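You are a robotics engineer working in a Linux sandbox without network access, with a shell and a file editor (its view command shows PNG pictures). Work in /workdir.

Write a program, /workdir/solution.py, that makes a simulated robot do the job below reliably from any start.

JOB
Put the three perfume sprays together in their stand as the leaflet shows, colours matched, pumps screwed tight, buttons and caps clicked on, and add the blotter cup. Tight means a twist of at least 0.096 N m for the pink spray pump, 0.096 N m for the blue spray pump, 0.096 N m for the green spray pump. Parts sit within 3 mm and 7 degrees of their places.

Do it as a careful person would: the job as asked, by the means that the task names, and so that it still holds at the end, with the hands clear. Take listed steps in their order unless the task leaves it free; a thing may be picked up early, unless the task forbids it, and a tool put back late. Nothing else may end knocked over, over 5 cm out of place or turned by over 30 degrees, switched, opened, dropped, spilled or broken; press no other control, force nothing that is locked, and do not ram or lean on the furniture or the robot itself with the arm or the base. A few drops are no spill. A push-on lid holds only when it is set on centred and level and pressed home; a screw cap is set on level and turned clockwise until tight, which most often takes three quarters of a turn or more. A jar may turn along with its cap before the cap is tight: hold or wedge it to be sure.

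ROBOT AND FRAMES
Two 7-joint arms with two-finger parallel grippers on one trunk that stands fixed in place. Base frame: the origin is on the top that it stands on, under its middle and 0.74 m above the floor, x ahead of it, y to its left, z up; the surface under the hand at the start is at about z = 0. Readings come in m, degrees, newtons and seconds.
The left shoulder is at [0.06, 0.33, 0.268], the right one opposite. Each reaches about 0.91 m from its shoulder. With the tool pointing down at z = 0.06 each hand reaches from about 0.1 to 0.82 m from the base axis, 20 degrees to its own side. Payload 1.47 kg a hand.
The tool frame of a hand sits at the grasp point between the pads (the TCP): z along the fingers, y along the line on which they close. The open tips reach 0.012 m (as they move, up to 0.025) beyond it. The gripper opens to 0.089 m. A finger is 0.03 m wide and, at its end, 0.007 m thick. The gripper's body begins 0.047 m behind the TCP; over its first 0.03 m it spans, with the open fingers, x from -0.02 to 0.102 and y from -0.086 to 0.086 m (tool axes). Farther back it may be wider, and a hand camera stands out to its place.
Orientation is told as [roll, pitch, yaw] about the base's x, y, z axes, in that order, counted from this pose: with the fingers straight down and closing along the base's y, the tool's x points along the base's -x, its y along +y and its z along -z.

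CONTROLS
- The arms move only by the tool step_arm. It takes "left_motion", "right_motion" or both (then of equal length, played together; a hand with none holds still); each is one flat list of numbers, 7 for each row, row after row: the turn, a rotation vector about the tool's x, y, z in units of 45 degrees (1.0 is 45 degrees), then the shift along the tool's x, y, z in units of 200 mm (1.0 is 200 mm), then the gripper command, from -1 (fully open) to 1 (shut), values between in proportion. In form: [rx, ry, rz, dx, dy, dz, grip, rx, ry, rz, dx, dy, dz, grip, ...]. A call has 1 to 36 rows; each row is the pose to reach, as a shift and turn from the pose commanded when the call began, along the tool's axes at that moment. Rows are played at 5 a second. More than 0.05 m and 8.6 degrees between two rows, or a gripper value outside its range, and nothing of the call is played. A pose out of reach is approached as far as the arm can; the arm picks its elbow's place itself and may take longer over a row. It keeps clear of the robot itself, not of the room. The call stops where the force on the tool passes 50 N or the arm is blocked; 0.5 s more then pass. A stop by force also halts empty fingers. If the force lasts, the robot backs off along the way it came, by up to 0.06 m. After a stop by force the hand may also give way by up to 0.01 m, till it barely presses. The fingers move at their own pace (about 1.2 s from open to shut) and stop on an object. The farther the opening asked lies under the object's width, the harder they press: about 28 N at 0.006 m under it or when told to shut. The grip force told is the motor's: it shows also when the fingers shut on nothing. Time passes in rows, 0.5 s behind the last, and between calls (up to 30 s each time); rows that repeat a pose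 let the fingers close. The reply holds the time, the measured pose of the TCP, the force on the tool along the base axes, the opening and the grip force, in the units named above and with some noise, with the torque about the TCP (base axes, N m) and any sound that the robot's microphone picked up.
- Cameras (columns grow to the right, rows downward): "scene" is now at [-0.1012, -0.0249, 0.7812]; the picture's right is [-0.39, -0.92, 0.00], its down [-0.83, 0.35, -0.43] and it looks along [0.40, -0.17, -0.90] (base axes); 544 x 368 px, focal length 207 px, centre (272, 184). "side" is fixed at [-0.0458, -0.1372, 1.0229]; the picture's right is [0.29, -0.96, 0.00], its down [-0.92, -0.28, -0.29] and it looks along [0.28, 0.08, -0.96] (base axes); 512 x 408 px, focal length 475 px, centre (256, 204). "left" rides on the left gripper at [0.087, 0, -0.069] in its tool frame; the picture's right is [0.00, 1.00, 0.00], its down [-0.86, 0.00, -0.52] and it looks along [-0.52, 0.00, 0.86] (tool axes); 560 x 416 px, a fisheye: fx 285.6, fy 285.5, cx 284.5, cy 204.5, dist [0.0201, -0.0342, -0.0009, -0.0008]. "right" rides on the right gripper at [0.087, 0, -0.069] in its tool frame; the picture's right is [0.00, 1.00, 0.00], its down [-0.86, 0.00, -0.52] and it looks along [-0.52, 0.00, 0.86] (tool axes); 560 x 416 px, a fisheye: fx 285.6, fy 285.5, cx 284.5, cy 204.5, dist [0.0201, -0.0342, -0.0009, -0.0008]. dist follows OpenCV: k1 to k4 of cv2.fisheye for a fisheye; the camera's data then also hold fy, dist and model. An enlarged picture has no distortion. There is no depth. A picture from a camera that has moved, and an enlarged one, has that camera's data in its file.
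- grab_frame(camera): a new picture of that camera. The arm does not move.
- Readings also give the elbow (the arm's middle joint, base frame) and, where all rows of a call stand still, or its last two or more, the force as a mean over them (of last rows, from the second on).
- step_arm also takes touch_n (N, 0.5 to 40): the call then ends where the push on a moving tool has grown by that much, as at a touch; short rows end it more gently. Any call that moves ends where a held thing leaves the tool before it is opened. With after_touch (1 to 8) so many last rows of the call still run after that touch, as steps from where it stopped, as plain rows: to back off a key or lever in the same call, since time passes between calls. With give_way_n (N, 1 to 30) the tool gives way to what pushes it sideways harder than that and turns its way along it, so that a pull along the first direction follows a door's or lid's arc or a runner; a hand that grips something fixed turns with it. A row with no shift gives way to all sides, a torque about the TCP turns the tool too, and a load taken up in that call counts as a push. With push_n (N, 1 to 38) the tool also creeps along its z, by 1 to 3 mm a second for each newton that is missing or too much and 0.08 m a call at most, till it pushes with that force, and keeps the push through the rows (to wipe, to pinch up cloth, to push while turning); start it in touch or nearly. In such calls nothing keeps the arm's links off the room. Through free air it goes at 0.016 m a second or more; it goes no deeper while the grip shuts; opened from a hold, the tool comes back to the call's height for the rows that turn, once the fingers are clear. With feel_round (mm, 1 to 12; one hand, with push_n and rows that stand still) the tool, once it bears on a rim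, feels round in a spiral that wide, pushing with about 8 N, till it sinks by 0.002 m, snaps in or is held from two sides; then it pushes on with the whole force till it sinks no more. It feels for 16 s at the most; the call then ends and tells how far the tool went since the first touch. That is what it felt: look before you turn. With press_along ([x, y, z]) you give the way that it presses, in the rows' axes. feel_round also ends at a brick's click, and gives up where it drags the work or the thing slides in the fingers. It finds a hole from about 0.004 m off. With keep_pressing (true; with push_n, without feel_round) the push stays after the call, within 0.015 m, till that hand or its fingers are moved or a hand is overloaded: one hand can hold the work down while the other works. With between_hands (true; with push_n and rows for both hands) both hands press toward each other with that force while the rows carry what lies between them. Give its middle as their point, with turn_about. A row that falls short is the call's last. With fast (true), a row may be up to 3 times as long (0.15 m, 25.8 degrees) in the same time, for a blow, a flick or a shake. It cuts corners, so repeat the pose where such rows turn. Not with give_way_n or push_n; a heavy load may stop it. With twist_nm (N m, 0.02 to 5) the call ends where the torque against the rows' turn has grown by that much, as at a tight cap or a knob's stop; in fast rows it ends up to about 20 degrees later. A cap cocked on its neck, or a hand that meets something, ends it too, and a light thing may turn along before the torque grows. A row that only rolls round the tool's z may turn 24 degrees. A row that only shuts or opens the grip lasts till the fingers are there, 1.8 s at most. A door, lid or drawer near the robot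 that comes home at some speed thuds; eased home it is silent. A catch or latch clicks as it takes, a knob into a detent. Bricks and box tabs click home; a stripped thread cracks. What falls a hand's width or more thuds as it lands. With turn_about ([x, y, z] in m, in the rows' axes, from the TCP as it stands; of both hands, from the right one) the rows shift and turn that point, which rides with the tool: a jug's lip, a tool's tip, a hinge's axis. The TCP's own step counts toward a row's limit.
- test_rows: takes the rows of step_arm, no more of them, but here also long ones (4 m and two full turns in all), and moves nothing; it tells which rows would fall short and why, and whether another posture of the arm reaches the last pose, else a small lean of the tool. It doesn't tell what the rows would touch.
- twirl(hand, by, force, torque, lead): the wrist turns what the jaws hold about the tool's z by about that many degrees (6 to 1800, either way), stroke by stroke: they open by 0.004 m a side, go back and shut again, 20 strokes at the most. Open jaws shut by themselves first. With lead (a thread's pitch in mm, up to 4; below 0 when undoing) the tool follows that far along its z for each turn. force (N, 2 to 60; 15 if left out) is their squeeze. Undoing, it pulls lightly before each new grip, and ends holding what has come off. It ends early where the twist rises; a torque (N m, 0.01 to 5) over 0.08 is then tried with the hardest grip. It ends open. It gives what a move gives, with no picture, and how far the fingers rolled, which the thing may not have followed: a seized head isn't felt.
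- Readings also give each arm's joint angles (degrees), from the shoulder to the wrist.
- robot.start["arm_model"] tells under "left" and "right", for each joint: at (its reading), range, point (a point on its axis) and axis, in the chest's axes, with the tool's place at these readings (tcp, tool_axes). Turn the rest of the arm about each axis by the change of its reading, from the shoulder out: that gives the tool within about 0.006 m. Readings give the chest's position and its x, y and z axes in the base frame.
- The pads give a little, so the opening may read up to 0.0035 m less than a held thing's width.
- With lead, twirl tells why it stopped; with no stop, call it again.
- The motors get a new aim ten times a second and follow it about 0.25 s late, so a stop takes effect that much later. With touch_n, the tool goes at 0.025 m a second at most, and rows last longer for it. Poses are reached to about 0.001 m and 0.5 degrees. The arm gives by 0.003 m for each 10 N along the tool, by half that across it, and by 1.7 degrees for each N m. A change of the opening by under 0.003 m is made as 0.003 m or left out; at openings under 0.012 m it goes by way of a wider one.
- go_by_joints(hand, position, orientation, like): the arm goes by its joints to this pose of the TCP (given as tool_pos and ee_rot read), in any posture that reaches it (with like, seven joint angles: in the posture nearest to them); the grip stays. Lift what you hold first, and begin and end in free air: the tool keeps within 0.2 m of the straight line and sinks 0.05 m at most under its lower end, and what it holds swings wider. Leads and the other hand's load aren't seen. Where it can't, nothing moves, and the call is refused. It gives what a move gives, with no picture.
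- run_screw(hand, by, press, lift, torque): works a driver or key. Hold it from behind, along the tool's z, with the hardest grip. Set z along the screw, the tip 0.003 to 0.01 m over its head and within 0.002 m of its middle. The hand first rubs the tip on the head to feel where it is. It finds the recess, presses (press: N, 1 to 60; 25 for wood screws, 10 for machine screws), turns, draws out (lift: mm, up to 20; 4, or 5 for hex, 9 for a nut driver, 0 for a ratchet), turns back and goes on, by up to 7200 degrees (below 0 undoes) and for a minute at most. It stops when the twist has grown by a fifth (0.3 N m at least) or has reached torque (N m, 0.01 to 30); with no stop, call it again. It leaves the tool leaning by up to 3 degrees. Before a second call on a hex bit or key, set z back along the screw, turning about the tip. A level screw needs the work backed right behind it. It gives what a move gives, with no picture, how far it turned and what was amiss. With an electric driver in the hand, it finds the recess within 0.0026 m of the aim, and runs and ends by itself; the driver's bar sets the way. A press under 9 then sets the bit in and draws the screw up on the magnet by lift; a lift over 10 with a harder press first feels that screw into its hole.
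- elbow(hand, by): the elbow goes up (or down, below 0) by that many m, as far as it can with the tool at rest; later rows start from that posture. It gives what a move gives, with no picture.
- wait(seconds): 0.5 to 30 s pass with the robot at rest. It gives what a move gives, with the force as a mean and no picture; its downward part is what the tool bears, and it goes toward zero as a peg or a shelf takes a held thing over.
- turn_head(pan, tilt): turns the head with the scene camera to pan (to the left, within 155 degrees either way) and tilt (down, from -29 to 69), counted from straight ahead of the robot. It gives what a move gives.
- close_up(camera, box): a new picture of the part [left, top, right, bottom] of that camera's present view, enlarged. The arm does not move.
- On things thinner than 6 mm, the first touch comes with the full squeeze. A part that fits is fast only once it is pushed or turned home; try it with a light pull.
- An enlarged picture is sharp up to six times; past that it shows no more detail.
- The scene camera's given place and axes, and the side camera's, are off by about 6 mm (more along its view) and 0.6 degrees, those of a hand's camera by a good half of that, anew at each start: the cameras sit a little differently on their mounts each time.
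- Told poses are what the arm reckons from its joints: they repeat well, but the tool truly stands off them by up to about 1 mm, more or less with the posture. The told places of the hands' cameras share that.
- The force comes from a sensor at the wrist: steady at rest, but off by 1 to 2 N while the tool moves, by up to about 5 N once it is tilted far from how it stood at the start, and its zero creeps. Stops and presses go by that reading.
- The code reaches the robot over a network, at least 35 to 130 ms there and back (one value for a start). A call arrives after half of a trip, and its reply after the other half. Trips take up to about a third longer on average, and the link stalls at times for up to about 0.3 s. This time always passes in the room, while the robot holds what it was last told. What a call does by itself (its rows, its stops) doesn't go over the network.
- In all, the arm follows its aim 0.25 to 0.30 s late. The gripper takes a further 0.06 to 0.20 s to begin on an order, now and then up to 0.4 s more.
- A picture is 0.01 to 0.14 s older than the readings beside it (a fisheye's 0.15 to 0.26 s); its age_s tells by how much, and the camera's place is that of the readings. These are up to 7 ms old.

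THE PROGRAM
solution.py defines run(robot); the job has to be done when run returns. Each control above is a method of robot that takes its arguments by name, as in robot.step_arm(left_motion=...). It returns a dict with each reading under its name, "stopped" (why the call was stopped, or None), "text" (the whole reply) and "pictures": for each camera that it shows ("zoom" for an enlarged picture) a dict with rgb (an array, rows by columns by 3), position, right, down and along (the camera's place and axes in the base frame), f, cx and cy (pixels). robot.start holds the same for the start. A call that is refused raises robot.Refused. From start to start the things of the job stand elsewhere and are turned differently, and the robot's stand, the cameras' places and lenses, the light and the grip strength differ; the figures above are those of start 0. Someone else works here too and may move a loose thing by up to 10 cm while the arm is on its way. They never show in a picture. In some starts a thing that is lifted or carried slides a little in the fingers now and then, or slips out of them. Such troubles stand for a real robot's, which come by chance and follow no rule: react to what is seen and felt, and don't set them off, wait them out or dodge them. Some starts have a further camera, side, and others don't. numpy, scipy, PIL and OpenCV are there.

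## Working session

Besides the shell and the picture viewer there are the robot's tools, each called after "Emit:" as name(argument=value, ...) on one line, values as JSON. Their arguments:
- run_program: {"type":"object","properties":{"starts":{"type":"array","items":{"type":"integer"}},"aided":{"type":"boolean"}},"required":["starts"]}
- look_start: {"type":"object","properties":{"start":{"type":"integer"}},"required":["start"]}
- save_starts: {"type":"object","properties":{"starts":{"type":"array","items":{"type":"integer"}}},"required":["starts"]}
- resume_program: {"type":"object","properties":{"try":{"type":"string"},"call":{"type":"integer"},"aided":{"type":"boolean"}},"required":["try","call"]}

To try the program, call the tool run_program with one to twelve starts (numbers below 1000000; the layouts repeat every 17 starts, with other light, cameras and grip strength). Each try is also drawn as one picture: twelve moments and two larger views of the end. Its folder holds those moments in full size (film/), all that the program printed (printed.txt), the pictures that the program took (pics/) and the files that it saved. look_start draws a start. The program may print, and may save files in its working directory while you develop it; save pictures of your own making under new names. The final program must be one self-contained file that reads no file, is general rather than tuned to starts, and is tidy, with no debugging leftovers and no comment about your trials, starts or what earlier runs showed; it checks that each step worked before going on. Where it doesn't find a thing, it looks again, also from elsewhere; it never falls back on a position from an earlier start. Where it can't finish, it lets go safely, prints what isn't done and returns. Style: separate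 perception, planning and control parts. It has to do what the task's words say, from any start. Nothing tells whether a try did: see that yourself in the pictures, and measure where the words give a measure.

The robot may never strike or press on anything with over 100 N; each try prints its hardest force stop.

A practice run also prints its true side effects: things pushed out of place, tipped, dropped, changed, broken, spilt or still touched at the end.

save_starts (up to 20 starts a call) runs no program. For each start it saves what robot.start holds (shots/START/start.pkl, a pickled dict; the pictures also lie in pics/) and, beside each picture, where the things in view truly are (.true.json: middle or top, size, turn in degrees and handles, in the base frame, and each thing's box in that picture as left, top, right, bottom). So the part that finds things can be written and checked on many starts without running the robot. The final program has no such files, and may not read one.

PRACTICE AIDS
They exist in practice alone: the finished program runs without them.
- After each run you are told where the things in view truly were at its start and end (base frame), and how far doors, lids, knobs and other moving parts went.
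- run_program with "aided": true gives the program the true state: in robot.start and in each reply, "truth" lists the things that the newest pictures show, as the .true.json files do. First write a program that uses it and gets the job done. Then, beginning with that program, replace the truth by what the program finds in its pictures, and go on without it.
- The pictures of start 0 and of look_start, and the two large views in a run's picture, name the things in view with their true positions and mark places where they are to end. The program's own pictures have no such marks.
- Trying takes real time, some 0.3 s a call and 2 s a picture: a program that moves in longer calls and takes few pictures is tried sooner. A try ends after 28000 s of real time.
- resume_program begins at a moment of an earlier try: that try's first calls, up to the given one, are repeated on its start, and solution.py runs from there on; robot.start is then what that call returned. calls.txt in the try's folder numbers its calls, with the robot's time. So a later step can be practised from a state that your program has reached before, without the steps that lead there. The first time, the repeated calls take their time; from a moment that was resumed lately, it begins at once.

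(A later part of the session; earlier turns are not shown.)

```bash
cd /workdir && cat src/35_fit.py src/40_find.py
```

```text
# ----------------------------------------------------------------------------
# Perception: fitting models to pictures
# ----------------------------------------------------------------------------

def hidden(view, points, thing, skip=None, paint=None, margin=0.0012):
    """Which points the thing covers in this view, or backs with the same paint."""
    eye, local = transform(inverse(thing.pose), view.eye), transform(inverse(thing.pose), points)
    lengths = np.linalg.norm(local - eye, axis=1)
    rays = (local - eye) / lengths[:, None]
    covered = np.zeros(len(points), bool)
    for solid in thing.solids:
        nearest = rays @ (solid.centre - eye)
        close = np.linalg.norm(eye + nearest[:, None] * rays - solid.centre, axis=1) < solid.radius + margin
        if solid is skip or not close.any():
            continue
        steps = nearest[close, None] + np.linspace(-1, 1, int(np.clip(solid.radius / 0.0012, 8, 48))) * solid.radius
        if paint is None or solid.paint != paint:
            steps = np.minimum(steps, lengths[close, None] - margin)
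        steps = np.maximum(steps, 0.03)
        covered[close] |= solid.distance(eye + steps[..., None] * rays[close, None]).min(axis=1) < margin
    return covered


def visible_outline(view, thing, others):
    """For each painted solid: its paint, and the outline points and normals that the view can show."""
    blockers = [other for other in others + view.blockers if other.name != thing.name]
    for solid in thing.solids:
        if solid.paint is None:
            continue
        points, normals = outline_samples(view, thing.pose, solid, 160 if solid.radius > 0.05 else 70)
        points = transform(thing.pose, points)
        margin = 0.0006 + 2 * np.linalg.norm(view.eye - thing.centre) / view.f
        keep = view.shows(points, 5) & ~hidden(view, points, thing, solid, solid.paint, margin)
        for other in blockers:
            if keep.any():
                keep[keep] = ~hidden(view, points[keep], other, None, solid.paint, margin)
        if keep.any():
            yield solid.paint, points[keep], normals[keep]


def edge_gaps(view, paint, points, normals, reach):
    """How far (m) the seen edge lies outside each point, how clear it is, and the way that it is measured."""
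    depth = view.depth(points)
    scale = depth / view.f
    pixels = view.project(points)
    offsets, clarity = view.find_edges(pixels, normals, paint, np.clip(reach / np.median(scale), 2.5, 70))
    across = np.column_stack([normals, -((pixels - view.middle) * normals).sum(axis=1) / view.f])
    return offsets * scale, clarity, across @ view.camera[:3, :3].T, scale


def contrast(view, paint, points, normals, shifts, width):
    """For each shift of an outline: how much more of the paint lies inside it than outside, summed."""
    pixels = view.project(points + shifts[:, None])
    across = normals * max(width * view.f / np.median(view.depth(points)), 1.5)
    return (view.score(paint, pixels - across) - view.score(paint, pixels + across)).sum(axis=1)


def slide_to_outline(thing, views, others, reach):
    """The thing shifted over the table, in coarse steps, to where its outline suits the views best."""
    shifts = lattice(reach, 0.003)
    merits = sum(contrast(view, paint, points, normals, shifts, 0.003)
                 for view in views for paint, points, normals in visible_outline(view, thing, others))
    return thing.at(shifted(thing.pose, shifts[np.argmax(merits - np.linalg.norm(shifts, axis=1))]))


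def robust_step(slopes, gaps, weights, spreads, leeway, moved=0):
    """The change that best closes the gaps. Gaps far beyond their spreads count for little."""
    step = np.zeros(len(leeway))
    for _ in range(5):
        weighted = slopes.T * weights / (1 + ((gaps - slopes @ step) / spreads) ** 2)
        step = np.linalg.solve(weighted @ slopes + np.diag(leeway ** -2), weighted @ gaps - moved / leeway ** 2)
    return step


def nudged(pose, step, pivot):
    """The pose turned by step[3:] about the pivot and shifted by step[:3]."""
    return frame(Rotation.from_rotvec(step[3:]).as_matrix(), pivot + step[:3]) @ shifted(pose, -pivot)


class Fit(collections.namedtuple("Fit", "pose agreement samples misfit")):
    def support(self):
        """The agreement, marked down where little of the outline is in view."""
        return self.agreement * ramp(self.samples, 0, 20)


def fit_thing(thing, views, others, shift, spin, reach, axes=np.eye(3)):
    """Move the model till its outline lies on the pictures' edges.

    shift (m) and spin (degrees) tell how far its place may be off, along and about the
    axes. The agreement is the share of the visible outline that has an edge close by;
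    the misfit is the outline's mean distance from the edges, counted up to a millimetre.
    """
    leeway = np.concatenate([np.broadcast_to(shift, 3), np.radians(np.broadcast_to(spin, 3))]) + 1e-7
    pose, moved, agreeing = thing.pose, np.zeros(6), []
    for search in [max(reach * 0.55 ** k, 0.0015) for k in range(int(np.log(reach / 0.001) / 0.6) + 3)]:
        pivot = transform(pose, thing.solids[0].centre)
        slopes, gaps, weights, spreads, agreeing = [], [], [], [], []
        for view in views:
            for paint, points, normals in visible_outline(view, thing.at(pose), others):
                gap, clarity, across, scale = edge_gaps(view, paint, points, normals, search)
                slopes.append(np.hstack([across @ axes, np.cross(points - pivot, across) @ axes]))
                gaps.append(gap)
                weights.append(ramp(clarity, 0.15, 0.5) / (0.0002 + 0.7 * scale) ** 2)
                spreads.append(np.maximum(0.35 * search, 0.7 * scale))
                agreeing.append((clarity > 0.2) * ramp(np.abs(gap) / (0.0003 + (0.8 + 0.002 * view.f) * scale), 1.6, 0.4))
        if not gaps:
            return Fit(pose, 0.0, 0, 0.001)
        step = robust_step(*map(np.concatenate, (slopes, gaps, weights, spreads)), leeway, moved)
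        moved += step
        pose = nudged(pose, (step.reshape(2, 3) @ axes.T).ravel(), pivot)
    agreeing = np.concatenate(agreeing)
    return Fit(pose, agreeing.mean(), len(agreeing), np.minimum(np.abs(np.concatenate(gaps)), 0.001).mean())


def fit_slab(slab, views, others, shift):
    return fit_thing(slab, views, others, (shift, shift, 0), (0, 0, np.degrees(shift / 0.1)), 1.2 * shift)


def fit_part(part, views, others, shift, spin, rise=0.0):
    """Fit a part that rests on something level: it may have slid and, unless it is round from above, turned."""
    turnable = part.kind == "bottle" or abs(part.axis[2]) < 0.9
    return fit_thing(part, views, others, (shift, shift, rise), (0, 0, spin * turnable), 1.2 * shift)


def fit_across(part, view, others, shift, spin=0.0):
    """Fit a part to one view, keeping its distance from the camera."""
    return fit_thing(part, [view], others, (shift, shift, 0), spin, 1.2 * shift, axes_along(part.centre - view.eye))


def fit_in_hand(part, view, others, way, knocked):
    """The held part's pose: as it was or, if the view shows it plainly, slid along the way. A knock may also have turned it."""
    def slide(pose, direction, reach):
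        return fit_thing(part.at(pose), [view], others, (0, 0, reach), 0, reach, axes_along(direction))

    pads, pivot = view.tool[:3, :3], transform(part.pose, part.solids[0].centre)
    still = slide(part.pose, np.cross(pads[:, 1], pivot - view.eye), 0.002)
    if gap_between(still.pose, part.pose)[0] > 0.0009:
        still = fit_thing(part, [view], others, 0, 0, 0.001)
    if still.agreement > 0.85:
        return part.pose
    way = unit(way - pads[:, 1] * (way @ pads[:, 1]))
    slid = max((slide(shifted(part.pose, far * way), way, 0.003) for far in (0, 0.005, -0.005, 0.01)), key=Fit.support)
    options = [(still.support() + 0.15, part.pose), (slid.support(), slid.pose)]
    for angle in (0, 15, -15) if knocked else ():
        guess = part.at(nudged(slid.pose, np.append(np.zeros(3), np.radians(angle) * pads[:, 1]), pivot))
        turned = fit_thing(guess, [view], others, (0.003, 0, 0.003), (0, 8, 0), 0.005, pads)
        options.append((turned.support() - 0.25, turned.pose))
    return max(options, key=lambda option: option[0])[1]


# Straight pieces of a finger's outline: two ends and the outward side, as (x, out from the pad, z from the tip).
FINGER_EDGES = np.array([
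    [(0.016, 0.003, -0.00252), (0.016, 0.006, -0.00252), (0, 0, 1)],
    [(0.016, 0.00689, -0.005), (0.016, 0.00689, -0.015), (0, 1, 0)],
    [(0.00787, 0.0139, -0.016), (0.00787, 0.0139, -0.029), (0, 1, 0)],
    [(0.011, -0.0002, -0.00169), (-0.011, -0.0002, -0.00169), (0, -1, 0)],
    [(-0.01405, -0.0002, -0.005), (-0.01405, -0.0002, -0.033), (0, -1, 0)],
])


def finger_outline(view):
    """Points on both fingers' outlines, with their normals in the picture."""
    share = np.linspace(0, 1, 8)[:, None, None]
    start, end, outward = FINGER_EDGES.transpose(1, 0, 2)
    line = start + share * (end - start) + (0, view.opening / 2, fingertip(view.opening))
    points, ahead, beside = (transform(view.tool, np.vstack([p.reshape(-1, 3), p.reshape(-1, 3) * (1, -1, 1)]))
                             for p in (line, line + 0.1 * (end - start), line + 0.001 * outward))
    pixels = view.project(points)
    normals = unit((view.project(ahead) - pixels) @ [[0, -1], [1, 0]])
    return points, normals * np.sign(((view.project(beside) - pixels) * normals).sum(axis=1))[:, None]


def fit_mount(views, mount):
    """The camera's true place on the gripper, from pictures of its own fingers, and how well they agree."""
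    leeway = np.array([0.005] * 3 + [np.radians(0.4)] * 3)
    shifts, merits = lattice(0.015, 0.0015, 3), 0
    for view in views:
        view.set_mount(mount)
        merits = merits + contrast(view, "black", *finger_outline(view), -shifts @ view.tool[:3, :3].T, 0.0012)
    moved = np.append(shifts[np.argmax(merits)], np.zeros(3))
    mount = shifted(mount, moved[:3])
    for search in (0.002, 0.002, 0.001, 0.0007, 0.0005):
        slopes, gaps, clear = [], [], []
        for view in views:
            view.set_mount(mount)
            points, normals = finger_outline(view)
            gap, clarity, across, _ = edge_gaps(view, "black", points, normals, search)
            slopes.append(-np.hstack([across @ view.tool[:3, :3], np.cross(points - view.eye, across) @ view.tool[:3, :3]]))
            gaps.append(gap)
            clear.append((clarity > 0.3) & view.shows(points, 5))
        slopes, gaps, clear = map(np.concatenate, (slopes, gaps, clear))
        step = robust_step(slopes, gaps, clear / 0.0001 ** 2, 0.25 * search, leeway, moved)
        moved += step
        mount = nudged(mount, step, mount[:3, 3])
    return mount, np.mean(clear & (np.abs(gaps) < 0.00015))


def refine_mount(views, mount, things, others):
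    """The mount, turned about the fingertips so that one hand's views of the things agree best."""
    pivot = 0.012 * Z
    slopes, gaps, weights = [], [], []
    for view, (k, thing) in itertools.product(views, enumerate(things)):
        for paint, points, normals in visible_outline(view, thing, others) if view.shows(thing.centre) else []:
            gap, clarity, across, scale = edge_gaps(view, paint, points, normals, 0.003)
            slope = np.zeros((len(points), len(things) + 1, 3))
            slope[:, k] = across
            slope[:, -1] = -np.cross(points - transform(view.tool, pivot), across) @ view.tool[:3, :3]
            slopes.append(slope.reshape(len(points), -1))
            gaps.append(gap)
            weights.append(ramp(clarity, 0.15, 0.5) / (0.002 + 2 * scale) ** 2)
    if not gaps:
        return mount
    leeway = np.array([0.003, 0.003, 0.0005] * len(things) + [np.radians(0.4)] * 3)
    step = robust_step(*map(np.concatenate, (slopes, gaps, weights)), 0.001, leeway)
    return nudged(mount, np.append(np.zeros(3), step[-3:]), pivot)


# ----------------------------------------------------------------------------
# Perception: finding things in several views
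# ----------------------------------------------------------------------------

class Chart:
    """A level grid over part of the table; rows run along y, columns along x."""

    def __init__(self, low, high, cell):
        self.low, self.cell = np.array(low[:2]), cell
        self.size = tuple(int(n) for n in np.ceil((np.array(high[:2]) - self.low) / cell))

    def point(self, row, column):
        return np.append(self.low + self.cell * np.array([column, row]), 0)

    def places(self):
        """Every cell's point, by row and column."""
        x, y = (self.low[k] + self.cell * np.arange(self.size[k]) for k in (0, 1))
        return np.stack(np.meshgrid(x, y, 0), -1)[:, :, 0]

    def warp(self, view, image, z, method=cv2.INTER_LINEAR):
        """The image as it falls on the level plane at height z; 0 outside the picture."""
        mapping = view.plane_map(frame(origin=(*self.low, z))) * (self.cell, self.cell, 1)
        return cv2.warpPerspective(image, mapping, self.size, flags=method | cv2.WARP_INVERSE_MAP)

    def votes(self, views, paint, *heights):
        """For each height, the share of the views that see the paint at each place."""
        painted, seen = np.zeros((2, len(heights), *self.size[::-1]), np.float32)
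        for view in views:
            unblocked = view.unblocked().astype(np.float32)
            score = view.score(paint) * unblocked
            for k, z in enumerate(heights):
                painted[k] += self.warp(view, score, z)
                seen[k] += self.warp(view, unblocked, z)
        return painted / (seen + 0.3)


def best_views(views, points, others, count):
    """The views that show the points most fully and closely."""
    merits = []
    for view in views:
        shown = view.shows(points)
        for other in others + view.blockers:
            if shown.any():
                shown[shown] = ~hidden(view, points[shown], other)
        merits.append(shown.mean() ** 3 * np.sqrt(view.f / np.linalg.norm(view.eye - points.mean(axis=0))))
    return [views[k] for k in np.argsort(merits)[::-1][:count] if merits[k] > 0.1 * max(merits)]


def find_far_edge(views):
    """The x up to which the table is plainly seen."""
    chart = Chart((0.6, -0.8), (0.9, 0.9), 0.005)
    widths = (chart.votes(views, "table", 0)[0] > 0.7).sum(axis=0) * chart.cell
    return chart.point(0, np.flatnonzero(widths > 0.08).max(initial=0))[0]


def find_slab(kind, views, others):
    """The stand or the pump holder, roughly, by its long level top; or None."""
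    model = Thing(kind)
    top = model.solids[0]
    chart = Chart(*WORK_AREA, 0.004)
    votes = chart.votes(views, top.paint, top.centre[2] + top.half[2])[0]
    line = np.arange(-40, 41) * chart.cell
    plane = np.stack(np.meshgrid(line, line, 0), -1)[:, :, 0]
    yaws, matches = range(0, 180, 3), []
    for yaw in yaws:
        outside = Box(*(both_ways(half) for half in top.half[:2]), (-1, 1)).distance(plane @ turn(Z, yaw))
        inner, outer = outside < -0.002, (outside > 0.008) & (outside < 0.028)
        matches.append(cv2.filter2D(votes, -1, inner / inner.sum() - outer / outer.sum(), borderType=cv2.BORDER_CONSTANT))
    merits, best_yaws = np.max(matches, axis=0), np.argmax(matches, axis=0)
    peaks = np.argwhere((merits == ndimage.maximum_filter(merits, 31)) & (merits > max(0.2, 0.5 * merits.max())))
    fits = []
    for row, column in peaks:
        guess = model.at(frame(turn(Z, yaws[best_yaws[row, column]]), chart.point(row, column)))
        near = best_views(views, transform(guess.pose, top.skin(0.03)), others, 8)
        fits.append(fit_slab(slide_to_outline(guess, near, others, 0.03), near, others, 0.006))
    fit = max(fits, key=lambda fit: fit.agreement, default=None)
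    return model.at(fit.pose) if fit and fit.agreement > 0.3 else None


def read_strips(stand, views, others):
    """The stand turned so that its coloured strips face its -y, and each colour's pocket; or None."""
    columns = np.array([[(x, -0.0365, z) for z in np.linspace(0.0095, 0.0195, 5)] for x in np.linspace(-0.011, 0.011, 5)])
    readings = []
    for pose in (stand.pose, stand.pose @ frame(turn(Z, 180))):
        scores, weights = np.zeros((3, 3)), np.full((3, 1), 1.0)
        for view, (k, pocket) in itertools.product(views, enumerate(POCKETS)):
            points = transform(pose, columns + pocket * X)
            sight = view.eye - points[2, 2]
            height = 0.011 * view.f * -unit(sight) @ pose[:3, 1] / np.linalg.norm(sight)
            shown = view.shows(points) & (height > 2)
            for other in others + view.blockers:
                if shown.any():
                    shown[shown] = ~hidden(view, points[shown], other)
            best = [(view.score(colour, view.project(points)) * shown).max(axis=1) for colour in COLOURS]
            scores[k] += min(height, 8) * np.mean(best, axis=1)
            weights[k] += min(height, 8) * shown.any(axis=1).mean()
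        for order in itertools.permutations(range(3)):
            readings.append(((scores / weights)[order, range(3)].sum(), pose, order))
    readings.sort(key=lambda reading: -reading[0])
    merit, pose, order = readings[0]
    if merit < 1.2 or merit - readings[1][0] < 0.4:
        return None
    return stand.at(pose), {colour: POCKETS[k] for colour, k in zip(COLOURS, order)}


def resting_axes(kind):
    """The ways in which a part may rest on something level: one list of turns for each."""
    yaws = [turn(Z, yaw) for yaw in range(0, 360, 20)]
    lying = [yaw @ turn(Y, 90) for yaw in yaws]
    if kind == "bottle":
        return [yaws[:9], lying, [axes @ turn(Z, 90) for axes in lying]]
    if kind == "pump":
        return [lying[:9], lying[9:], [axes @ turn(Y, 27) for axes in lying]]
    return [yaws[:1], lying if kind == "cup" else lying[:9]]


def rested(part, axes, place, level):
    """The part turned so, with its main solid over the place, resting at that level."""
    pose = frame(axes, place - axes @ part.solids[0].centre)
    return part.at(shifted(pose, (level - part.at(pose).bottom) * Z))


def match_part(model, turns, place, level, views):
    """The turn and the shift near the place at which the model's outline suits the views best."""
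    shifts, guesses = lattice(0.018 if model.radius > 0.025 else 0.009, 0.003), []
    for axes in turns:
        pose = rested(model, axes, place, level).pose
        merits, count = 0, 0
        for view, solid in itertools.product(views, model.solids[:2 if model.kind == "pump" else 1]):
            points, normals = outline_samples(view, pose, solid, 24)
            merits = merits + contrast(view, solid.paint, transform(pose, points), normals, shifts, 0.003)
            count += len(points)
        guesses.append((merits.max() / count, shifted(pose, shifts[merits.argmax()])))
    return max(guesses, key=lambda guess: guess[0])


def levels_near(place, others):
    """Heights on which something at this place could rest."""
    levels = {0.0}
    for other in others:
        for solid in other.solids if other.kind in ("stand", "holder") else []:
            top = solid.centre[2] + solid.half[2]
            if solid.distance(transform(inverse(other.pose), place + top * Z)) < 0.015:
                levels |= {POCKET_FLOOR, STAND_TOP} if other.kind == "stand" else {0.008, 0.05}
    return levels


def find_spots(paints, views, area, known):
    """(paint, place) wherever most views agree on a paint above the table, apart from the known things."""
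    chart = Chart(*area, 0.002)
    heights = np.arange(0.006, 0.066, 0.006)
    table = cv2.GaussianBlur(chart.votes(views, "table", 0)[0], (0, 0), 10)
    spots = []
    for paint in paints:
        votes = np.max([cv2.GaussianBlur(level, (0, 0), 1.2) for level in chart.votes(views, paint, *heights)], axis=0)
        peaks = (votes > 0.4) & (votes > 0.85 * ndimage.maximum_filter(votes, 17))
        labels, count = ndimage.label(ndimage.binary_dilation(peaks, iterations=2))
        for row, column in ndimage.center_of_mass(peaks, labels, range(1, count + 1)):
            place = chart.point(row, column)
            near = [thing for thing in known if thing.distance(place + np.outer(heights, Z)).min() < 0.003]
            on_table = table[int(row), int(column)] > 0.2 or any(thing.kind in ("stand", "holder") for thing in near)
            if on_table and not any(solid.paint == paint or thing.kind == "mast" for thing in near for solid in thing.solids):
                spots.append((paint, place))
    return spots


def sight_parts(models, place, views, others, propped):
    """How well each of the models, all of one paint, explains what the views show at the place.

    propped allows for a part that doesn't rest level.
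    """
    guesses = [(*match_part(model, turns, place, level, views[:3]), model)
               for model in models for turns in resting_axes(model.kind) for level in levels_near(place, others)]
    sightings = []
    for merit, pose, model in sorted(guesses, key=lambda guess: -guess[0])[:4]:
        if merit > 0.1:
            fit = fit_part(model.at(pose), views, others, 0.005, 12)
            sightings.append((fit.agreement * ramp(fit.samples, 0, 40), model.at(fit.pose), views))
            if propped and fit.agreement < 0.8:
                fit = fit_thing(model.at(fit.pose), views, others, 0.006, 20, 0.009)
                sightings.append(((fit.agreement - 0.2) * ramp(fit.samples, 0, 40), model.at(fit.pose), views))
    return sightings


def choose_parts(sightings, others):
    """The best sighting of each part, such that no two share a place."""
    found = []
    for agreement, part, views in sorted(sightings, key=lambda sighting: -sighting[0]):
        core = transform(part.pose, part.solids[0].centre)
        if agreement > 0.45 and not any(other.name == part.name or (other.kind != "stand" and other.distance(core) < 0.003)
                                        for other in found + others):
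            found.append(true_attitude(part, views, others))
    return found


def bore_evidence(part, view, others):
    """Up to 1 if the view shows a button's or cap's bore at the end where the pose has it; down to -1 if at the other."""
    solid, bore = part.solids[0], BORES[part.kind]
    pose = fit_across(part, view, others, 0.002).pose
    eye = transform(inverse(pose), view.eye)
    end, side = (solid.z[0], 1) if eye[2] < solid.centre[2] else (solid.z[1], -1)
    rings = transform(pose, [Cylinder.ring(r, end, 24) for r in (0.5 * bore, (bore + solid.r) / 2)])
    if not view.shows(rings).all() or any(hidden(view, rings[0], other).any() for other in others + view.blockers):
        return 0.0
    inner, outer = np.median(view.tones(view.project(rings))[2], axis=1)
    return side * ramp(-side * unit(eye - end * Z)[2], 0.15, 0.45) * (2 * ramp(outer - inner, 0.04, 0.2) - 1)


def true_attitude(part, views, others):
    """A button or cap, standing or lying and this way round or that, as the views show it. In doubt it stays as it is."""
    def misfit(guess):
        return np.mean([fit_across(guess, view, others, 0.002).misfit for view in views]) - 0.00005 * (guess is part)

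    if part.kind not in BORES:
        return part
    attitudes = [np.eye(3)] + [turn(Z, yaw) @ turn(Y, 90) for yaw in range(0, 180, 45)]
    guesses = [rested(part, axes, part.centre, part.bottom) for axes in attitudes]
    best = min([part] + [part.at(fit_part(guess, views, others, 0.002, 25).pose) for guess in guesses], key=misfit)
    if sum(bore_evidence(best, view, others) for view in views) + 0.1 * best.axis @ part.axis < 0:
        return part.at(nudged(best.pose, np.append(np.zeros(3), np.pi * best.pose[:3, 0]), best.centre))
    return best
```

```bash
cd /workdir && cat dev/t28.py dev/logs.py dev/calls.py dev/ov.sh; ls runs | tail -40
```

```text
"""plan for a part from a saved state: t28.py run call part"""
import sys,time
from logs import *
R=Run(sys.argv[1]); m=R.m
import os
if os.environ.get("NOTUBE"): m.GRIP_SITES["pump"].pop()
pass; W=R.world(int(sys.argv[2])); P=m.Planner(W,R.chains)
for name in sys.argv[3:]:
  P.forgive()
  for i in range(int(os.environ.get("N",3))):
    t=time.time(); r=P.transfer(W[name])
    if not r: print(name,'none',round(time.time()-t,1)); break
    g=r.grip; c=m.transform(m.inverse(g.pose),W[name].solids[0].centre)
    d=lambda h:f"c{h.cost:.1f} tilt{m.angle_between(h.tool[:3,2],-m.Z):.0f} cam{m.heading(h.tool[:3,0]):.0f} o{h.opening*1000:.0f} own{m.own_clearance(W,[h.tool],h.opening)[0]*1000:.0f}"
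    print(name,r.hand,f"{r.cost:.1f} fam{g.family[0]}/{g.family[1]*15-165} w{g.width*1000:.0f} u{c[0]*1000:.0f} to{r.goal.pose[:3,3].round(3)} |",d(r.pick),'|',d(r.place),round(time.time()-t,1),'s')
    P.vetoes[r.hand].append(r.pick.tool)
"""read(folder) -> list of (name, kw, reply) ; states(folder) -> {call: state} ; Run(folder).view(k), .world(k), .truth(k)"""
import pickle,gzip,cv2,numpy as np,sys,glob
sys.path.insert(0,'/workdir/dev')
def _all(f):
    out=[]
    try:
        while True: out.append(pickle.load(f))
    except EOFError: return out
def path(folder): return folder if '/' in folder else glob.glob('/workdir/runs/'+folder+'*')[0]
def read(folder): return _all(open(path(folder)+'/calls.pkl','rb'))
def states(folder): return dict(_all(gzip.open(path(folder)+'/states.pkl.gz','rb')))
def full(r):
    if not isinstance(r,dict) or not r.get('pictures'): return r
    return {**r,'pictures':{k:{**p,'rgb':cv2.imdecode(np.frombuffer(p['rgb'],np.uint8),1)[...,::-1].copy()} for k,p in r['pictures'].items()}}
class Run:
    def __init__(s,folder,first=None):
        from replay import load
        s.m=load(); s.log=read(folder); s.states=states(folder); s.start=full((read(first) if first else s.log)[0][2])
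        s.chains={k:s.m.Chain(s.start,k) for k in s.m.HANDS}
    def state(s,k): return s.states[max([j for j in s.states if j<=k] or [min(s.states)])]
    def world(s,k):
        m,t=s.m,s.state(k); w=m.World([c.shoulder for c in s.chains.values()])
        w.things={n:m.Thing(*v) for n,v in t['things'].items()}; w.last_seen={n:m.Thing(*v) for n,v in t['last'].items()}
        w.pockets,w.back,w.clutter=t['pockets'],t['back'],m.Clutter(t['heights'].astype(float)); return w
    def readings(s,k): return next(x[2] for x in s.log[k::-1] if isinstance(x[2],dict) and 'left_grip_width' in x[2])
    def view(s,k):
        m=s.m; n,kw,rep=s.log[k]; hand=kw['camera']; pic=full(rep)['pictures']['zoom']; mount,told,tone=s.state(k)['arms'][hand][:3]
        return m.View(pic,hand,m.camera_pose(pic)@m.inverse(m.frame(m.nearest_axes(told[:3,:3]),told[:3,3])),mount,s.readings(k)[hand+'_grip_width'],tone)
    def looks(s,a,b): return [k for k in range(a,min(b,len(s.log))) if s.log[k][0]=='close_up']
    def truth(s,k):
        from data import short
        return {short(t['name']):t for t in s.log[k][2].get('truth') or []}
import pickle,sys,numpy as np
from logs import read
L=read(sys.argv[1]); a,b=int(sys.argv[2]),int(sys.argv[3])
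for k in range(len(L))[a:b or None]:
    n,kw,r=L[k]
    if n=='close_up': print(k,n); continue
    h='left' if 'left_motion' in kw or kw.get('hand')=='left' else 'right'
    if isinstance(r,str): print(k,n,r); continue
    o={x:v for x,v in kw.items() if 'motion' not in x}
    if h+'_tool_pos' not in r: print(k,n,h,r['text'][:300]); continue
    print(k,n,h,len(kw.get(h+'_motion',[]))//7,o or '',r['t'],r[h+'_tool_pos'],r[h+'_ee_rot'],'J',np.round(r[h+'_joint angles']).astype(int).tolist(),'F',r[h+'_ft_force'],'w',r[h+'_grip_width'],r['stopped'] or '',*[l for l in r['text'].splitlines() if l.startswith(('heard','note'))])
    if len(sys.argv)>4: print(r['text'].splitlines()[0][:400])
for d in runs/$1_start*; do echo == $d; tail -3 $d/printed.txt; grep -E "Trouble|VETO|REFOUND|Stopped|real s|CHANGED|Not done|All parts" $d/dev.txt | cut -c1-130; done
043_start24
044_start24
045_start24
046_start24
047_start19
047_start20
047_start23
047_start35
048_start26
048_start27
048_start30
048_start31
049_start24
049_start32
049_start33
049_start41
050_start33
051_start101
051_start102
051_start103
051_start104
053_start105
053_start109
053_start115
053_start119
054_start211
054_start212
054_start215
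054_start216
055_start215
055_start216
056_start306
056_start307
056_start308
056_start309
056_start310
056_start311
056_start312
056_start313
056_start314
```

```bash
cd /workdir && export PYTHONPATH=dev:$PYTHONPATH OMP_NUM_THREADS=1; cat dev/spy.py | head -70; grep -n "blue pump\|Trouble" runs/056_start314/dev.txt | cut -c1-200 | head -90
```

```text
# ---- dev spying (truth comparisons in aided runs) ----
_Arm_feel,_Arm_push=Arm.feel,Arm.push
_N={'marble perfume stand':'stand','pump holder':'holder','blotter cup':'cup'}
def _truth():
    for n,k,r in _L.log[::-1][:3]:
        if isinstance(r,dict) and r.get('truth'): return {_N.get(t['name'],t['name'].replace(' spray','').replace(' perfume','')):t for t in r['truth']}
    return {}
def _mm(v): return str((np.asarray(v)*1000).round(1).tolist()).replace(' ','')
def _lev(arm):
    y=unit(arm.pose[:3,1]*(1,1,0)); return np.column_stack([np.cross(y,-Z),y,Z])
def _wrap(cls,name,after=None,before=None):
    f=getattr(cls,name)
    def g(s,*a,**k):
        if before: before(s,*a,**k)
        r=f(s,*a,**k)
        if after: after(r,s,*a,**k)
        return r
    setattr(cls,name,g)
def _desc(h): return f"c{h.cost:.1f} tilt{angle_between(h.tool[:3,2],-Z):.0f} cam{heading(h.tool[:3,0]):.0f} o{h.opening*1000:.0f} e{len(h.empty)} l{len(h.loaded)}"
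def _tr(r,s,p):
    if not r: return
    g=r.grip; c=transform(inverse(g.pose),p.solids[0].centre)
    print('PLAN',p.name,r.hand,f"{r.cost:.1f} fam{g.family[0]}/{g.family[1]*15-165} w{g.width*1000:.0f} u{c[0]*1000:.0f} v{(fingertip(g.width)-c[2])*1000:.0f} to{r.goal.pose[:3,3].round(3)} |",_desc(r.pick),'|',_desc(r.place),'t',_L.log[-1][2].get('t'))
_wrap(Planner,'transfer',_tr)
_ft=fit_thing
def fit_thing(*a,**k):
    global _F
    r=_ft(*a,**k); _F=(globals().get('_F',[])+[r])[-3:]; return r
def _me(r,s,arm,thing,views,**k):
    t=_truth().get(thing.name)
    print('  meas',thing.name,f'a{_F[-2].agreement:.2f}/{_F[-2].samples}',t and _mm((r.centre-t['centre'])@_lev(arm)))
_wrap(Handler,'measure',_me)
def _ch0(s,arm,*a,**k):
    global _B0
    _B0=s.crew.held[arm.hand]
def _ch(r,s,arm,*a,**k):
    h=s.crew.held[arm.hand]; t=_truth().get(h.name); L=_lev(arm); b=h.at(arm.pose@h.pose); o=h.at(arm.pose@_B0.pose)
    ch=gap_between(b.pose,o.pose)
    print('  hold',f'w{arm.opening*1000:.1f}',f'CHANGED {_mm((b.centre-o.centre)@L)} {ch[1]:.1f}' if ch[0]>1e-5 else '',t and f"truth-belief {_mm((t['centre']-b.centre)@L)} tilt {t.get('tilt',0)} vs {angle_between(b.axis,Z):.0f}")
_wrap(Handler,'check_hold',_ch,_ch0)
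def _st(r,arm,tool):
    job=_J[0]; T=_truth(); h=job.crew.held.get(arm.hand)
    if not h: return
    t=T.get(h.name); sup=T.get(support_of(h))
    if t and sup and h.at(tool@h.pose).axis[2]>.9 and job.world['stand'].distance(tool[:3,3]*(1,1,0))<.01:
        c=np.array(sup['centre'])
        if sup is T.get('stand'):
            x=turn(Z,sup['yaw'])[:,0]; c=c+x*np.sign(x@job.world['stand'].pose[:3,0])*job.world.pockets.get(h.colour,CUP_POCKET)
        print('  AIM error',_mm(((t['centre']+tool[:3,3]-arm.pose[:3,3]-c)@_lev(arm))[:2]))
_wrap(Arm,'settle',None,lambda arm,tool:_st(None,arm,tool))
_J=[]
_wrap(Job,'__init__',lambda r,s,robot:_J.insert(0,s))
def _fe(r,s,pose,n,stride=None):
    if r or stride: print('  feel',r,'short by',_mm((s.pose[:3,3]-pose[:3,3])@_lev(s)),'F',(s.force@_lev(s)).round(1))
_wrap(Arm,'feel',_fe)
_wrap(Arm,'push',lambda r,s,n,fl,*a: print('  push',n,round(r,1),'over floor',_mm(s.pose[2,3]-fl),*[x[7:] for x in s.link.sounds]))
_wrap(Arm,'twirl',lambda r,s,*a: print('  twirl',r,_L.log[-1][2]['text'].splitlines()[0][:150]))
def _in(r,s,arm,p):
    t=_truth().get(p.name); print('  insp',p.name,' '.join(f'{f.agreement:.2f}' for f in _F),_mm(seat_offset(s.world,r)-Z*SEATS[p.kind].home),t and f"err {_mm(r.centre-t['centre'])}")
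_wrap(Handler,'inspect',_in)
_wrap(Crew,"first_out_of_reach",lambda r,s,arm,h: r and print("  VETO",[x is r for x in h],_L.log[-1][2]["text"].split("(")[-1][:70]))
_wrap(Planner,'visit',lambda r,s,p: r and print('VISIT',p.name,r.hand,_desc(r.hold)))
_wrap(Crew,'unwind',None,lambda s,arm: print('  UNWIND',arm.hand,_L.log[-1][2]['text'].splitlines()[0][:120]))
def _fa(r,s,m):
    t=[t for n,k,x in _L.log[-60:] if isinstance(x,dict) for t in x.get('truth') or [] if t['name'].replace(' spray','').replace(' perfume','').replace('blotter ','')==m.name]
    print('REFOUND',m.name,r.centre.round(3),r.axis.round(2),t and (t[-1]['centre'],t[-1].get('tilt')))
_wrap(Job,'find_again',_fa)
19:[451] Trouble: the part slipped out of the left hand.
68:[613] Trouble: the part slipped out of the left hand.
81:[675] Trouble: the left arm fell short of a pose (no stop was told).
90:[694] PLAN blue pump right 1.6 fam0/90 w24 u0 v5 to[0.169 0.125 0.012] | c1.0 tilt15 cam132 o30 e1 l1 | c0.2 tilt0 cam-0 o38 e1 l1 t None
91:[706]   meas blue pump a0.99/181 [0.6,0.1,0.1]
92:[708]   meas blue pump a0.97/176 [0.4,0.1,0.1]
93:[710]   meas blue pump a0.88/190 [0.4,0.1,0.1]
98:[723] PLAN blue pump right 5.0 fam0/60 w24 u-0 v3 to[0.326 0.436 0.074] | c1.2 tilt30 cam-0 o38 e1 l1 | c2.6 tilt60 cam75 o38 e1 l1 t 1025.7
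99:[729]   meas blue pump a0.91/181 [-0.4,-0.3,0.1]
100:[731]   meas blue pump a0.83/166 [-0.5,-0.2,0.1]
101:[733]   meas blue pump a0.79/165 [-0.3,-0.2,0.1]
150:[878] Trouble: the blue pump does not go down into its place.
153:[888] PLAN blue pump right 5.7 fam0/75 w24 u-9 v5 to[0.326 0.436 0.07 ] | c0.2 tilt15 cam120 o38 e1 l1 | c4.4 tilt75 cam105 o38 e1 l1 t 1239.5
154:[894]   meas blue pump a0.99/191 [-0.2,-0.2,0.1]
155:[896]   meas blue pump a0.94/184 [-0.2,-0.3,0.1]
156:[898]   meas blue pump a0.85/172 [-0.2,-0.3,0.1]
205:[1048] Trouble: the blue pump does not go down into its place.
208:[1058] PLAN blue pump right 6.3 fam0/60 w24 u-0 v3 to[0.326 0.436 0.074] | c1.1 tilt30 cam120 o38 e1 l1 | c4.0 tilt60 cam90 o38 e1 l1 t 1459.0
209:[1064]   meas blue pump a0.98/180 [0.9,-0.4,0.1]
210:[1066]   meas blue pump a0.88/166 [0.7,-0.3,0.1]
211:[1068]   meas blue pump a0.79/165 [0.7,-0.3,0.1]
260:[1224] Trouble: the blue pump does not go down into its place.
263:[1236] PLAN blue pump right 6.6 fam0/60 w24 u-0 v3 to[0.326 0.436 0.074] | c1.1 tilt30 cam120 o38 e1 l1 | c4.2 tilt60 cam105 o38 e1 l1 t 1688.6
264:[1242]   meas blue pump a0.98/180 [0.2,-0.4,0.1]
265:[1244]   meas blue pump a0.89/166 [0.3,-0.4,0.1]
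266:[1246]   meas blue pump a0.77/165 [0.3,-0.5,0.1]
315:[1392] Trouble: the blue pump does not go down into its place.
318:[1404] PLAN blue pump right 7.3 fam0/60 w24 u-0 v3 to[0.326 0.436 0.074] | c1.1 tilt30 cam120 o38 e1 l1 | c4.9 tilt60 cam60 o38 e1 l1 t 1906.5
319:[1410]   meas blue pump a0.97/180 [0.2,-0.4,0.1]
320:[1412]   meas blue pump a0.89/166 [0.1,-0.5,0.1]
321:[1414]   meas blue pump a0.80/165 [0.2,-0.4,0.1]
370:[1559] Trouble: the blue pump does not go down into its place.
373:[1569] PLAN blue pump left 1.0 fam0/-90 w24 u0 v10 to[0.403 0.67  0.012] | c0.7 tilt0 cam-60 o38 e1 l1 | c0.3 tilt0 cam-60 o38 e1 l1 t 2116.8
374:[1580]   meas blue pump a0.99/166 [0.4,-0.1,0.1]
375:[1582]   meas blue pump a0.93/149 [0.3,-0.1,0.1]
376:[1584]   meas blue pump a0.93/146 [0.4,-0.1,0.1]
381:[1597] PLAN blue pump left 4.4 fam0/-30 w24 u-6 v3 to[0.326 0.436 0.07 ] | c1.9 tilt60 cam-60 o38 e1 l1 | c1.0 tilt30 cam30 o38 e1 l1 t 2193.1
382:[1603]   meas blue pump a0.99/184 [-0.7,-0.3,0.1]
383:[1605]   meas blue pump a0.99/185 [-0.7,-0.3,0.1]
384:[1607]   meas blue pump a0.89/189 [-0.7,-0.2,0.1]
433:[1723] Trouble: the blue pump does not go down into its place.
436:[1734] PLAN blue pump left 4.5 fam0/-30 w24 u-6 v3 to[0.326 0.436 0.07 ] | c2.0 tilt60 cam-60 o38 e1 l1 | c1.1 tilt30 cam-30 o38 e1 l1 t 2366.9
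437:[1739]   meas blue pump a0.99/184 [-0.6,0.2,0.1]
438:[1741]   meas blue pump a0.98/183 [-0.7,0.3,0.1]
439:[1743]   meas blue pump a0.88/188 [-0.6,0.4,0.1]
488:[1847] Trouble: the blue pump does not go down into its place.
491:[1858] PLAN blue pump left 4.9 fam0/-30 w24 u-6 v3 to[0.326 0.436 0.07 ] | c2.0 tilt60 cam-60 o38 e1 l1 | c1.4 tilt30 cam75 o38 e1 l1 t 2520.5
492:[1863]   meas blue pump a0.99/184 [-0.2,0.1,0.1]
493:[1865]   meas blue pump a0.99/185 [-0.2,0.2,0.1]
494:[1867]   meas blue pump a0.89/188 [-0.2,0.3,0.1]
543:[1978] Trouble: the blue pump does not go down into its place.
546:[1990] PLAN blue pump left 5.2 fam0/-30 w24 u-6 v3 to[0.326 0.436 0.07 ] | c2.0 tilt60 cam-60 o38 e1 l1 | c1.8 tilt30 cam0 o38 e1 l1 t 2689.7
547:[1995]   meas blue pump a0.99/184 [0.0,-0.2,0.1]
548:[1997]   meas blue pump a0.98/183 [0.0,0.0,0.1]
549:[1999]   meas blue pump a0.89/189 [0.1,-0.0,0.1]
598:[2113] Trouble: the blue pump does not go down into its place.
601:[2123] PLAN blue pump left 5.3 fam0/-30 w24 u-6 v3 to[0.326 0.436 0.07 ] | c2.0 tilt60 cam-60 o38 e1 l1 | c1.9 tilt30 cam120 o38 e1 l1 t 2856.9
602:[2128]   meas blue pump a0.99/184 [-0.6,0.3,0.1]
603:[2130]   meas blue pump a0.98/183 [-0.6,0.3,0.1]
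604:[2132]   meas blue pump a0.88/188 [-0.5,0.3,0.1]
653:[2233] Trouble: the blue pump does not go down into its place.
654:[2237] Trouble: the part slipped out of the left hand.
655:[2269] REFOUND blue pump [0.226 0.749 0.012] [0.96 0.27 0.  ] ([0.226, 0.749, 0.012], 90)
656:[2269] PLAN blue pump left 7.9 fam0/-60 w24 u0 v3 to[0.326 0.436 0.074] | c1.3 tilt30 cam-164 o38 e1 l1 | c5.4 tilt60 cam105 o38 e1 l1 t None
657:[2276]   meas blue pump a0.99/210 [0.4,0.1,0.1]
658:[2278]   meas blue pump a0.94/194 [0.3,0.0,0.1]
659:[2280]   meas blue pump a0.92/188 [0.3,0.1,0.1]
708:[2388] Trouble: the blue pump does not go down into its place.
710:[2394] Trouble: go_by_joints was refused: it found no way there; nothing moved.
712:[2400] Stopped: the blue pump could not be fitted in 16 steps.
714:[2410] Not done: blue pump, green pump, pink button, blue button, green button, pink cap, blue cap, green cap, cup
```

```bash
cd /workdir && sed -n 1,152p runs/056_start314/dev.txt | cut -c1-170; tail -8 runs/056_start314/dev.txt | cut -c1-200
```

```text
[408] PLAN pink bottle left 0.6 fam1/-15 w36 u3 v1 to[0.325 0.498 0.012] | c0.2 tilt15 cam84 o50 e1 l1 | c0.2 tilt15 cam0 o50 e1 l1 t None
[415]   meas pink bottle a1.00/87 [0.4,-0.6,-0.5]
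[417]   meas pink bottle a0.98/95 [0.2,-0.5,-0.5]
[419]   meas pink bottle a0.93/98 [0.2,-0.6,-0.5]
[421]   hold w36.0  truth-belief [0.2,0.7,0.8] tilt 0 vs 0
[423]   hold w36.0  truth-belief [0.5,0.5,0.1] tilt 0 vs 0
[427]   meas stand a0.98/143 [0.1,-0.3,-0.0]
[429]   meas stand a0.96/111 [0.1,-0.1,-0.0]
[430]   hold w36.0  truth-belief [1.2,0.1,0.4] tilt 0 vs 0
[430]   AIM error [1.1,-0.0]
[432]   feel False short by [-0.3,-0.3,0.6] F [-1.1  0.4  1. ]
[435]   insp pink bottle 0.79 0.80 0.82 [0.0,0.0,0.0] err [0.5,0.2,-0.5]
[435] PLAN blue bottle left 0.8 fam0/0 w24 u0 v3 to[0.326 0.436 0.012] | c0.0 tilt0 cam-3 o38 e1 l1 | c0.7 tilt0 cam90 o38 e1 l1 t None
[441]   meas blue bottle a0.99/70 [0.6,-0.7,-0.5]
[443]   meas blue bottle a0.97/63 [0.3,-0.8,-0.5]
[445]   meas blue bottle a0.97/81 [0.1,-0.7,-0.5]
[447]   hold w24.0  truth-belief [0.2,-0.3,0.9] tilt 0 vs 0
[449]   hold w24.0  truth-belief [0.6,0.7,0.9] tilt 0 vs 0
[451] Trouble: the part slipped out of the left hand.
[492] REFOUND blue bottle [0.32  0.584 0.012] [ 0.63  0.78 -0.  ] ([0.313, 0.576, 0.012], 90)
[492] PLAN blue bottle left 3.8 fam1/75 w36 u-10 v3 to[0.3 0.7 0. ] | c0.2 tilt15 cam51 o50 e1 l1 | c3.4 tilt75 cam-60 o50 e1 l1 t None
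[499]   meas blue bottle a0.73/85 [9.5,-0.4,-0.1]
[501]   meas blue bottle a0.78/80 [9.3,-0.3,-0.1]
[503]   meas blue bottle a0.81/74 [9.3,-0.3,-0.1]
[505]   hold w36.0  truth-belief [-8.2,0.7,0.5] tilt 90 vs 90
[507]   hold w36.0  truth-belief [-8.0,-0.1,0.3] tilt 90 vs 90
[511]   hold w36.0  truth-belief [-0.0,0.1,-7.8] tilt 180 vs 0
[515]   feel True short by [-0.2,0.3,8.9] F [0.2 0.8 0. ]
[517] PLAN blue bottle left 0.8 fam0/0 w24 u0 v3 to[0.326 0.436 0.012] | c0.0 tilt0 cam30 o38 e1 l1 | c0.7 tilt0 cam90 o38 e1 l1 t 598.2
[523]   meas blue bottle a0.60/70 None
[525]   meas blue bottle a0.53/63 None
[527]   meas blue bottle a0.39/80 None
[529]   hold w24.0  truth-belief [3.3,0.4,-0.3] tilt 180 vs 0
[531]   hold w24.0 CHANGED [0.0,0.0,3.4] 0.0 truth-belief [2.6,0.2,-3.8] tilt 180 vs 0
[536]   meas stand a1.00/90 [-0.0,0.3,-0.0]
[538]   meas stand a1.00/90 [0.1,0.2,-0.0]
[539]   hold w24.0  truth-belief [1.9,-0.0,-4.0] tilt 180 vs 0
[539]   AIM error [2.0,0.2]
[541]   feel True short by [0.4,0.3,12.3] F [-0.4 -0.6  1.4]
[545]   push 10.0 10.9 over floor 11.2
[547]   hold w24.0  truth-belief [2.4,0.0,-4.6] tilt 179 vs 0
[547]   AIM error [3.3,0.2]
[549]   feel True short by [0.1,0.4,12.2] F [ 0.  -0.4  0.6]
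[553]   push 10.0 11.3 over floor 11.3
[555]   hold w24.0  truth-belief [2.5,0.4,-4.1] tilt 180 vs 0
[555]   AIM error [1.8,0.6]
[557]   feel True short by [-0.5,-0.2,11.5] F [-3.  -0.1  2.6]
[565]   push 10.0 12.7 over floor 4.2
[568]   insp blue bottle 0.53 0.53 0.53 [0.0,0.0,0.0] err [0.5,0.2,-0.5]
[568] PLAN green bottle left 1.0 fam1/-15 w36 u3 v3 to[0.326 0.374 0.012] | c0.3 tilt15 cam-11 o50 e1 l1 | c0.6 tilt15 cam0 o50 e1 l1 t None
[575]   meas green bottle a0.99/88 [-0.5,0.2,-0.5]
[577]   meas green bottle a0.97/95 [-0.4,0.3,-0.5]
[579]   meas green bottle a0.83/99 [-0.4,0.2,-0.5]
[581]   hold w36.0  truth-belief [1.2,-0.4,1.2] tilt 0 vs 0
[583]   hold w36.0  truth-belief [1.5,-0.4,0.4] tilt 0 vs 0
[587]   meas stand a0.96/110 [-0.4,-0.1,-0.0]
[589]   meas stand a0.96/106 [-0.4,-0.2,-0.0]
[590]   hold w36.0  truth-belief [1.4,0.2,1.1] tilt 0 vs 0
[590]   AIM error [1.2,0.0]
[594]   feel False short by [0.1,-0.1,0.6] F [-0.6  0.2  1.4]
[597]   insp green bottle 0.80 0.82 0.84 [0.0,0.0,0.0] err [0.6,0.2,-0.5]
[597] PLAN pink pump left 0.2 fam0/90 w24 u0 v10 to[0.453 0.72  0.012] | c0.1 tilt0 cam36 o38 e1 l1 | c0.1 tilt0 cam120 o38 e1 l1 t None
[603]   meas pink pump a0.98/179 [-0.5,-0.0,0.1]
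[605]   meas pink pump a0.97/193 [-0.3,-0.0,0.1]
[607]   meas pink pump a0.94/185 [-0.3,-0.0,0.1]
[609]   hold w23.7  truth-belief [0.4,0.1,0.1] tilt 90 vs 90
[611]   hold w23.7  truth-belief [-0.3,0.3,-0.0] tilt 90 vs 90
[613] Trouble: the part slipped out of the left hand.
[647] REFOUND pink pump [0.419 0.616 0.012] [ 0.03 -1.   -0.  ] ([0.419, 0.615, 0.012], 90)
[647] PLAN pink pump left 5.7 fam0/-60 w24 u0 v3 to[0.325 0.498 0.074] | c0.7 tilt30 cam92 o38 e1 l1 | c3.8 tilt60 cam90 o38 e1 l1 t None
[654]   meas pink pump a0.99/210 [0.4,-0.0,0.1]
[656]   meas pink pump a0.99/195 [0.4,-0.1,0.1]
[658]   meas pink pump a0.99/187 [0.4,-0.2,0.1]
[660]   hold w23.7  truth-belief [-0.4,-0.3,-0.4] tilt 90 vs 90
[662]   hold w23.7  truth-belief [0.7,0.1,0.4] tilt 90 vs 90
[666]   meas stand a1.00/103 [0.7,0.2,-0.0]
[668]   meas stand a0.89/147 [0.4,0.2,-0.0]
[669]   hold w23.7  truth-belief [-0.1,-0.0,-1.0] tilt 0 vs 0
[669]   AIM error [0.4,0.1]
[673]   feel False short by [0.1,0.2,-0.1] F [-0.4 -0.3 -0.9]
[675] Trouble: the left arm fell short of a pose (no stop was told).
[676] VISIT pink pump left c0.3 tilt0 cam30 o38 e1 l1
[681]   insp pink pump 0.94 1.00 1.00 [-0.0,0.0,5.5] err [0.5,0.2,-1.1]
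[685]   meas stand a0.95/145 [0.8,-0.6,-0.0]
[687]   meas stand a0.94/89 [0.8,-0.7,-0.0]
[689]   meas stand a0.94/83 [0.8,-0.7,-0.0]
[690]   twirl False t: 920.2
[691]   twirl True t: 943.4
[694]   insp pink pump 1.00 1.00 0.98 [0.0,0.0,0.5] err [0.5,0.2,-0.1]
[694] PLAN blue pump right 1.6 fam0/90 w24 u0 v5 to[0.169 0.125 0.012] | c1.0 tilt15 cam132 o30 e1 l1 | c0.2 tilt0 cam-0 o38 e1 l1 t None
[706]   meas blue pump a0.99/181 [0.6,0.1,0.1]
[708]   meas blue pump a0.97/176 [0.4,0.1,0.1]
[710]   meas blue pump a0.88/190 [0.4,0.1,0.1]
[712]   hold w24.0  truth-belief [-0.5,-0.0,-0.3] tilt 90 vs 90
[714]   hold w24.0  truth-belief [0.3,0.2,0.5] tilt 90 vs 90
[719]   hold w24.0  truth-belief [1.0,0.5,0.3] tilt 90 vs 90
[721]   feel False short by [-0.4,-0.1,0.4] F [-0.1  0.6 -0.3]
[723] PLAN blue pump right 5.0 fam0/60 w24 u-0 v3 to[0.326 0.436 0.074] | c1.2 tilt30 cam-0 o38 e1 l1 | c2.6 tilt60 cam75 o38 e1 l1 t 1025.7
[729]   meas blue pump a0.91/181 [-0.4,-0.3,0.1]
[731]   meas blue pump a0.83/166 [-0.5,-0.2,0.1]
[733]   meas blue pump a0.79/165 [-0.3,-0.2,0.1]
[735]   hold w23.7  truth-belief [1.5,0.1,0.5] tilt 90 vs 90
[737]   hold w23.7  truth-belief [1.3,-0.1,0.5] tilt 90 vs 90
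[741]   meas stand a1.00/27 [-0.2,-1.2,-0.0]
[743]   meas stand a1.00/33 [0.2,-1.5,-0.0]
[744]   hold w23.7  truth-belief [0.0,1.5,0.8] tilt 0 vs 0
[744]   AIM error [0.2,-0.0]
[746]   feel True short by [0.6,-0.1,32.9] F [-0.8  1.1  0.1]
[754]   push 10.0 10.2 over floor 31.9
[756]   hold w23.7  truth-belief [-0.4,1.7,0.7] tilt 1 vs 1
[756]   AIM error [0.9,0.0]
[758]   feel True short by [-0.4,0.4,33.0] F [-1.3  1.4  0.1]
[765]   push 10.0 10.5 over floor 31.5
[767]   hold w23.7  truth-belief [0.2,1.4,0.7] tilt 1 vs 1
[767]   AIM error [-0.1,-0.0]
[769]   feel True short by [0.4,0.4,32.9] F [-0.8  1.2 -0.1]
[777]   push 10.0 10.5 over floor 31.7
[779]   hold w23.7  truth-belief [0.0,1.8,1.2] tilt 1 vs 1
[779]   AIM error [0.6,0.9]
[783]   feel True short by [0.5,0.2,33.0] F [-0.5  1.2  0.3]
[791]   push 10.0 10.9 over floor 31.9
[793]   hold w23.7  truth-belief [0.1,1.7,1.0] tilt 1 vs 1
[793]   AIM error [0.5,-0.3]
[795]   feel True short by [0.0,0.4,33.1] F [-0.5  1.8 -0.3]
[803]   push 10.0 10.7 over floor 31.6
[805]   hold w23.7  truth-belief [-0.1,1.6,0.7] tilt 1 vs 1
[805]   AIM error [1.8,0.1]
[807]   feel True short by [0.7,-0.4,32.8] F [-1.2  1.3  0.1]
[815]   push 10.0 10.7 over floor 31.5
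[817]   hold w23.7  truth-belief [-0.4,1.2,1.4] tilt 1 vs 1
[817]   AIM error [-1.4,-0.3]
[819]   feel True short by [0.4,0.4,32.8] F [-1.   1.2  0.2]
[827]   push 10.0 10.4 over floor 31.7
[829]   hold w23.7  truth-belief [-0.5,1.5,1.9] tilt 1 vs 1
[829]   AIM error [0.7,0.7]
[831]   feel True short by [0.2,0.1,33.0] F [-0.8  1.3  0.2]
[838]   push 10.0 10.2 over floor 31.6
[840]   hold w23.7  truth-belief [0.2,1.5,0.9] tilt 1 vs 1
[840]   AIM error [-0.2,-0.8]
[842]   feel True short by [0.3,0.5,32.8] F [-0.9  1.6  0.1]
[850]   push 10.0 11.1 over floor 31.6
[852]   hold w23.7  truth-belief [-0.7,1.3,1.5] tilt 1 vs 1
[852]   AIM error [0.6,-1.0]
[856]   feel True short by [1.0,0.4,32.8] F [-1.2  1.   0.3]
[864]   push 10.0 10.8 over floor 31.4
[866]   hold w23.7  truth-belief [-0.5,0.9,0.9] tilt 1 vs 1
[866]   AIM error [-0.8,0.1]
[870]   feel True short by [0.4,0.3,32.8] F [-0.7  0.9  0.2]
[877]   push 10.0 10.2 over floor 31.6
[878] Trouble: the blue pump does not go down into its place.
[884]   hold w23.7  truth-belief [0.9,0.9,-0.0] tilt 89 vs 90
[886]   feel True short by [-0.1,0.1,1.1] F [-0.4 -1.   1.9]
[2388] Trouble: the blue pump does not go down into its place.
[2392]   UNWIND left t: 3206.6
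[2394] Trouble: go_by_joints was refused: it found no way there; nothing moved.
[2397]   UNWIND left t: 3217.2
[2400] Stopped: the blue pump could not be fitted in 16 steps.
[2403]   UNWIND left t: 3229.6
[2410] Not done: blue pump, green pump, pink button, blue button, green button, pink cap, blue cap, green cap, cup
[2410] real s 5816 cpu 448 MB 442 {'step_arm': 4224, 'test_rows': 308, 'go_by_joints': 32, 'close_up': 474, 'twirl': 146}
```

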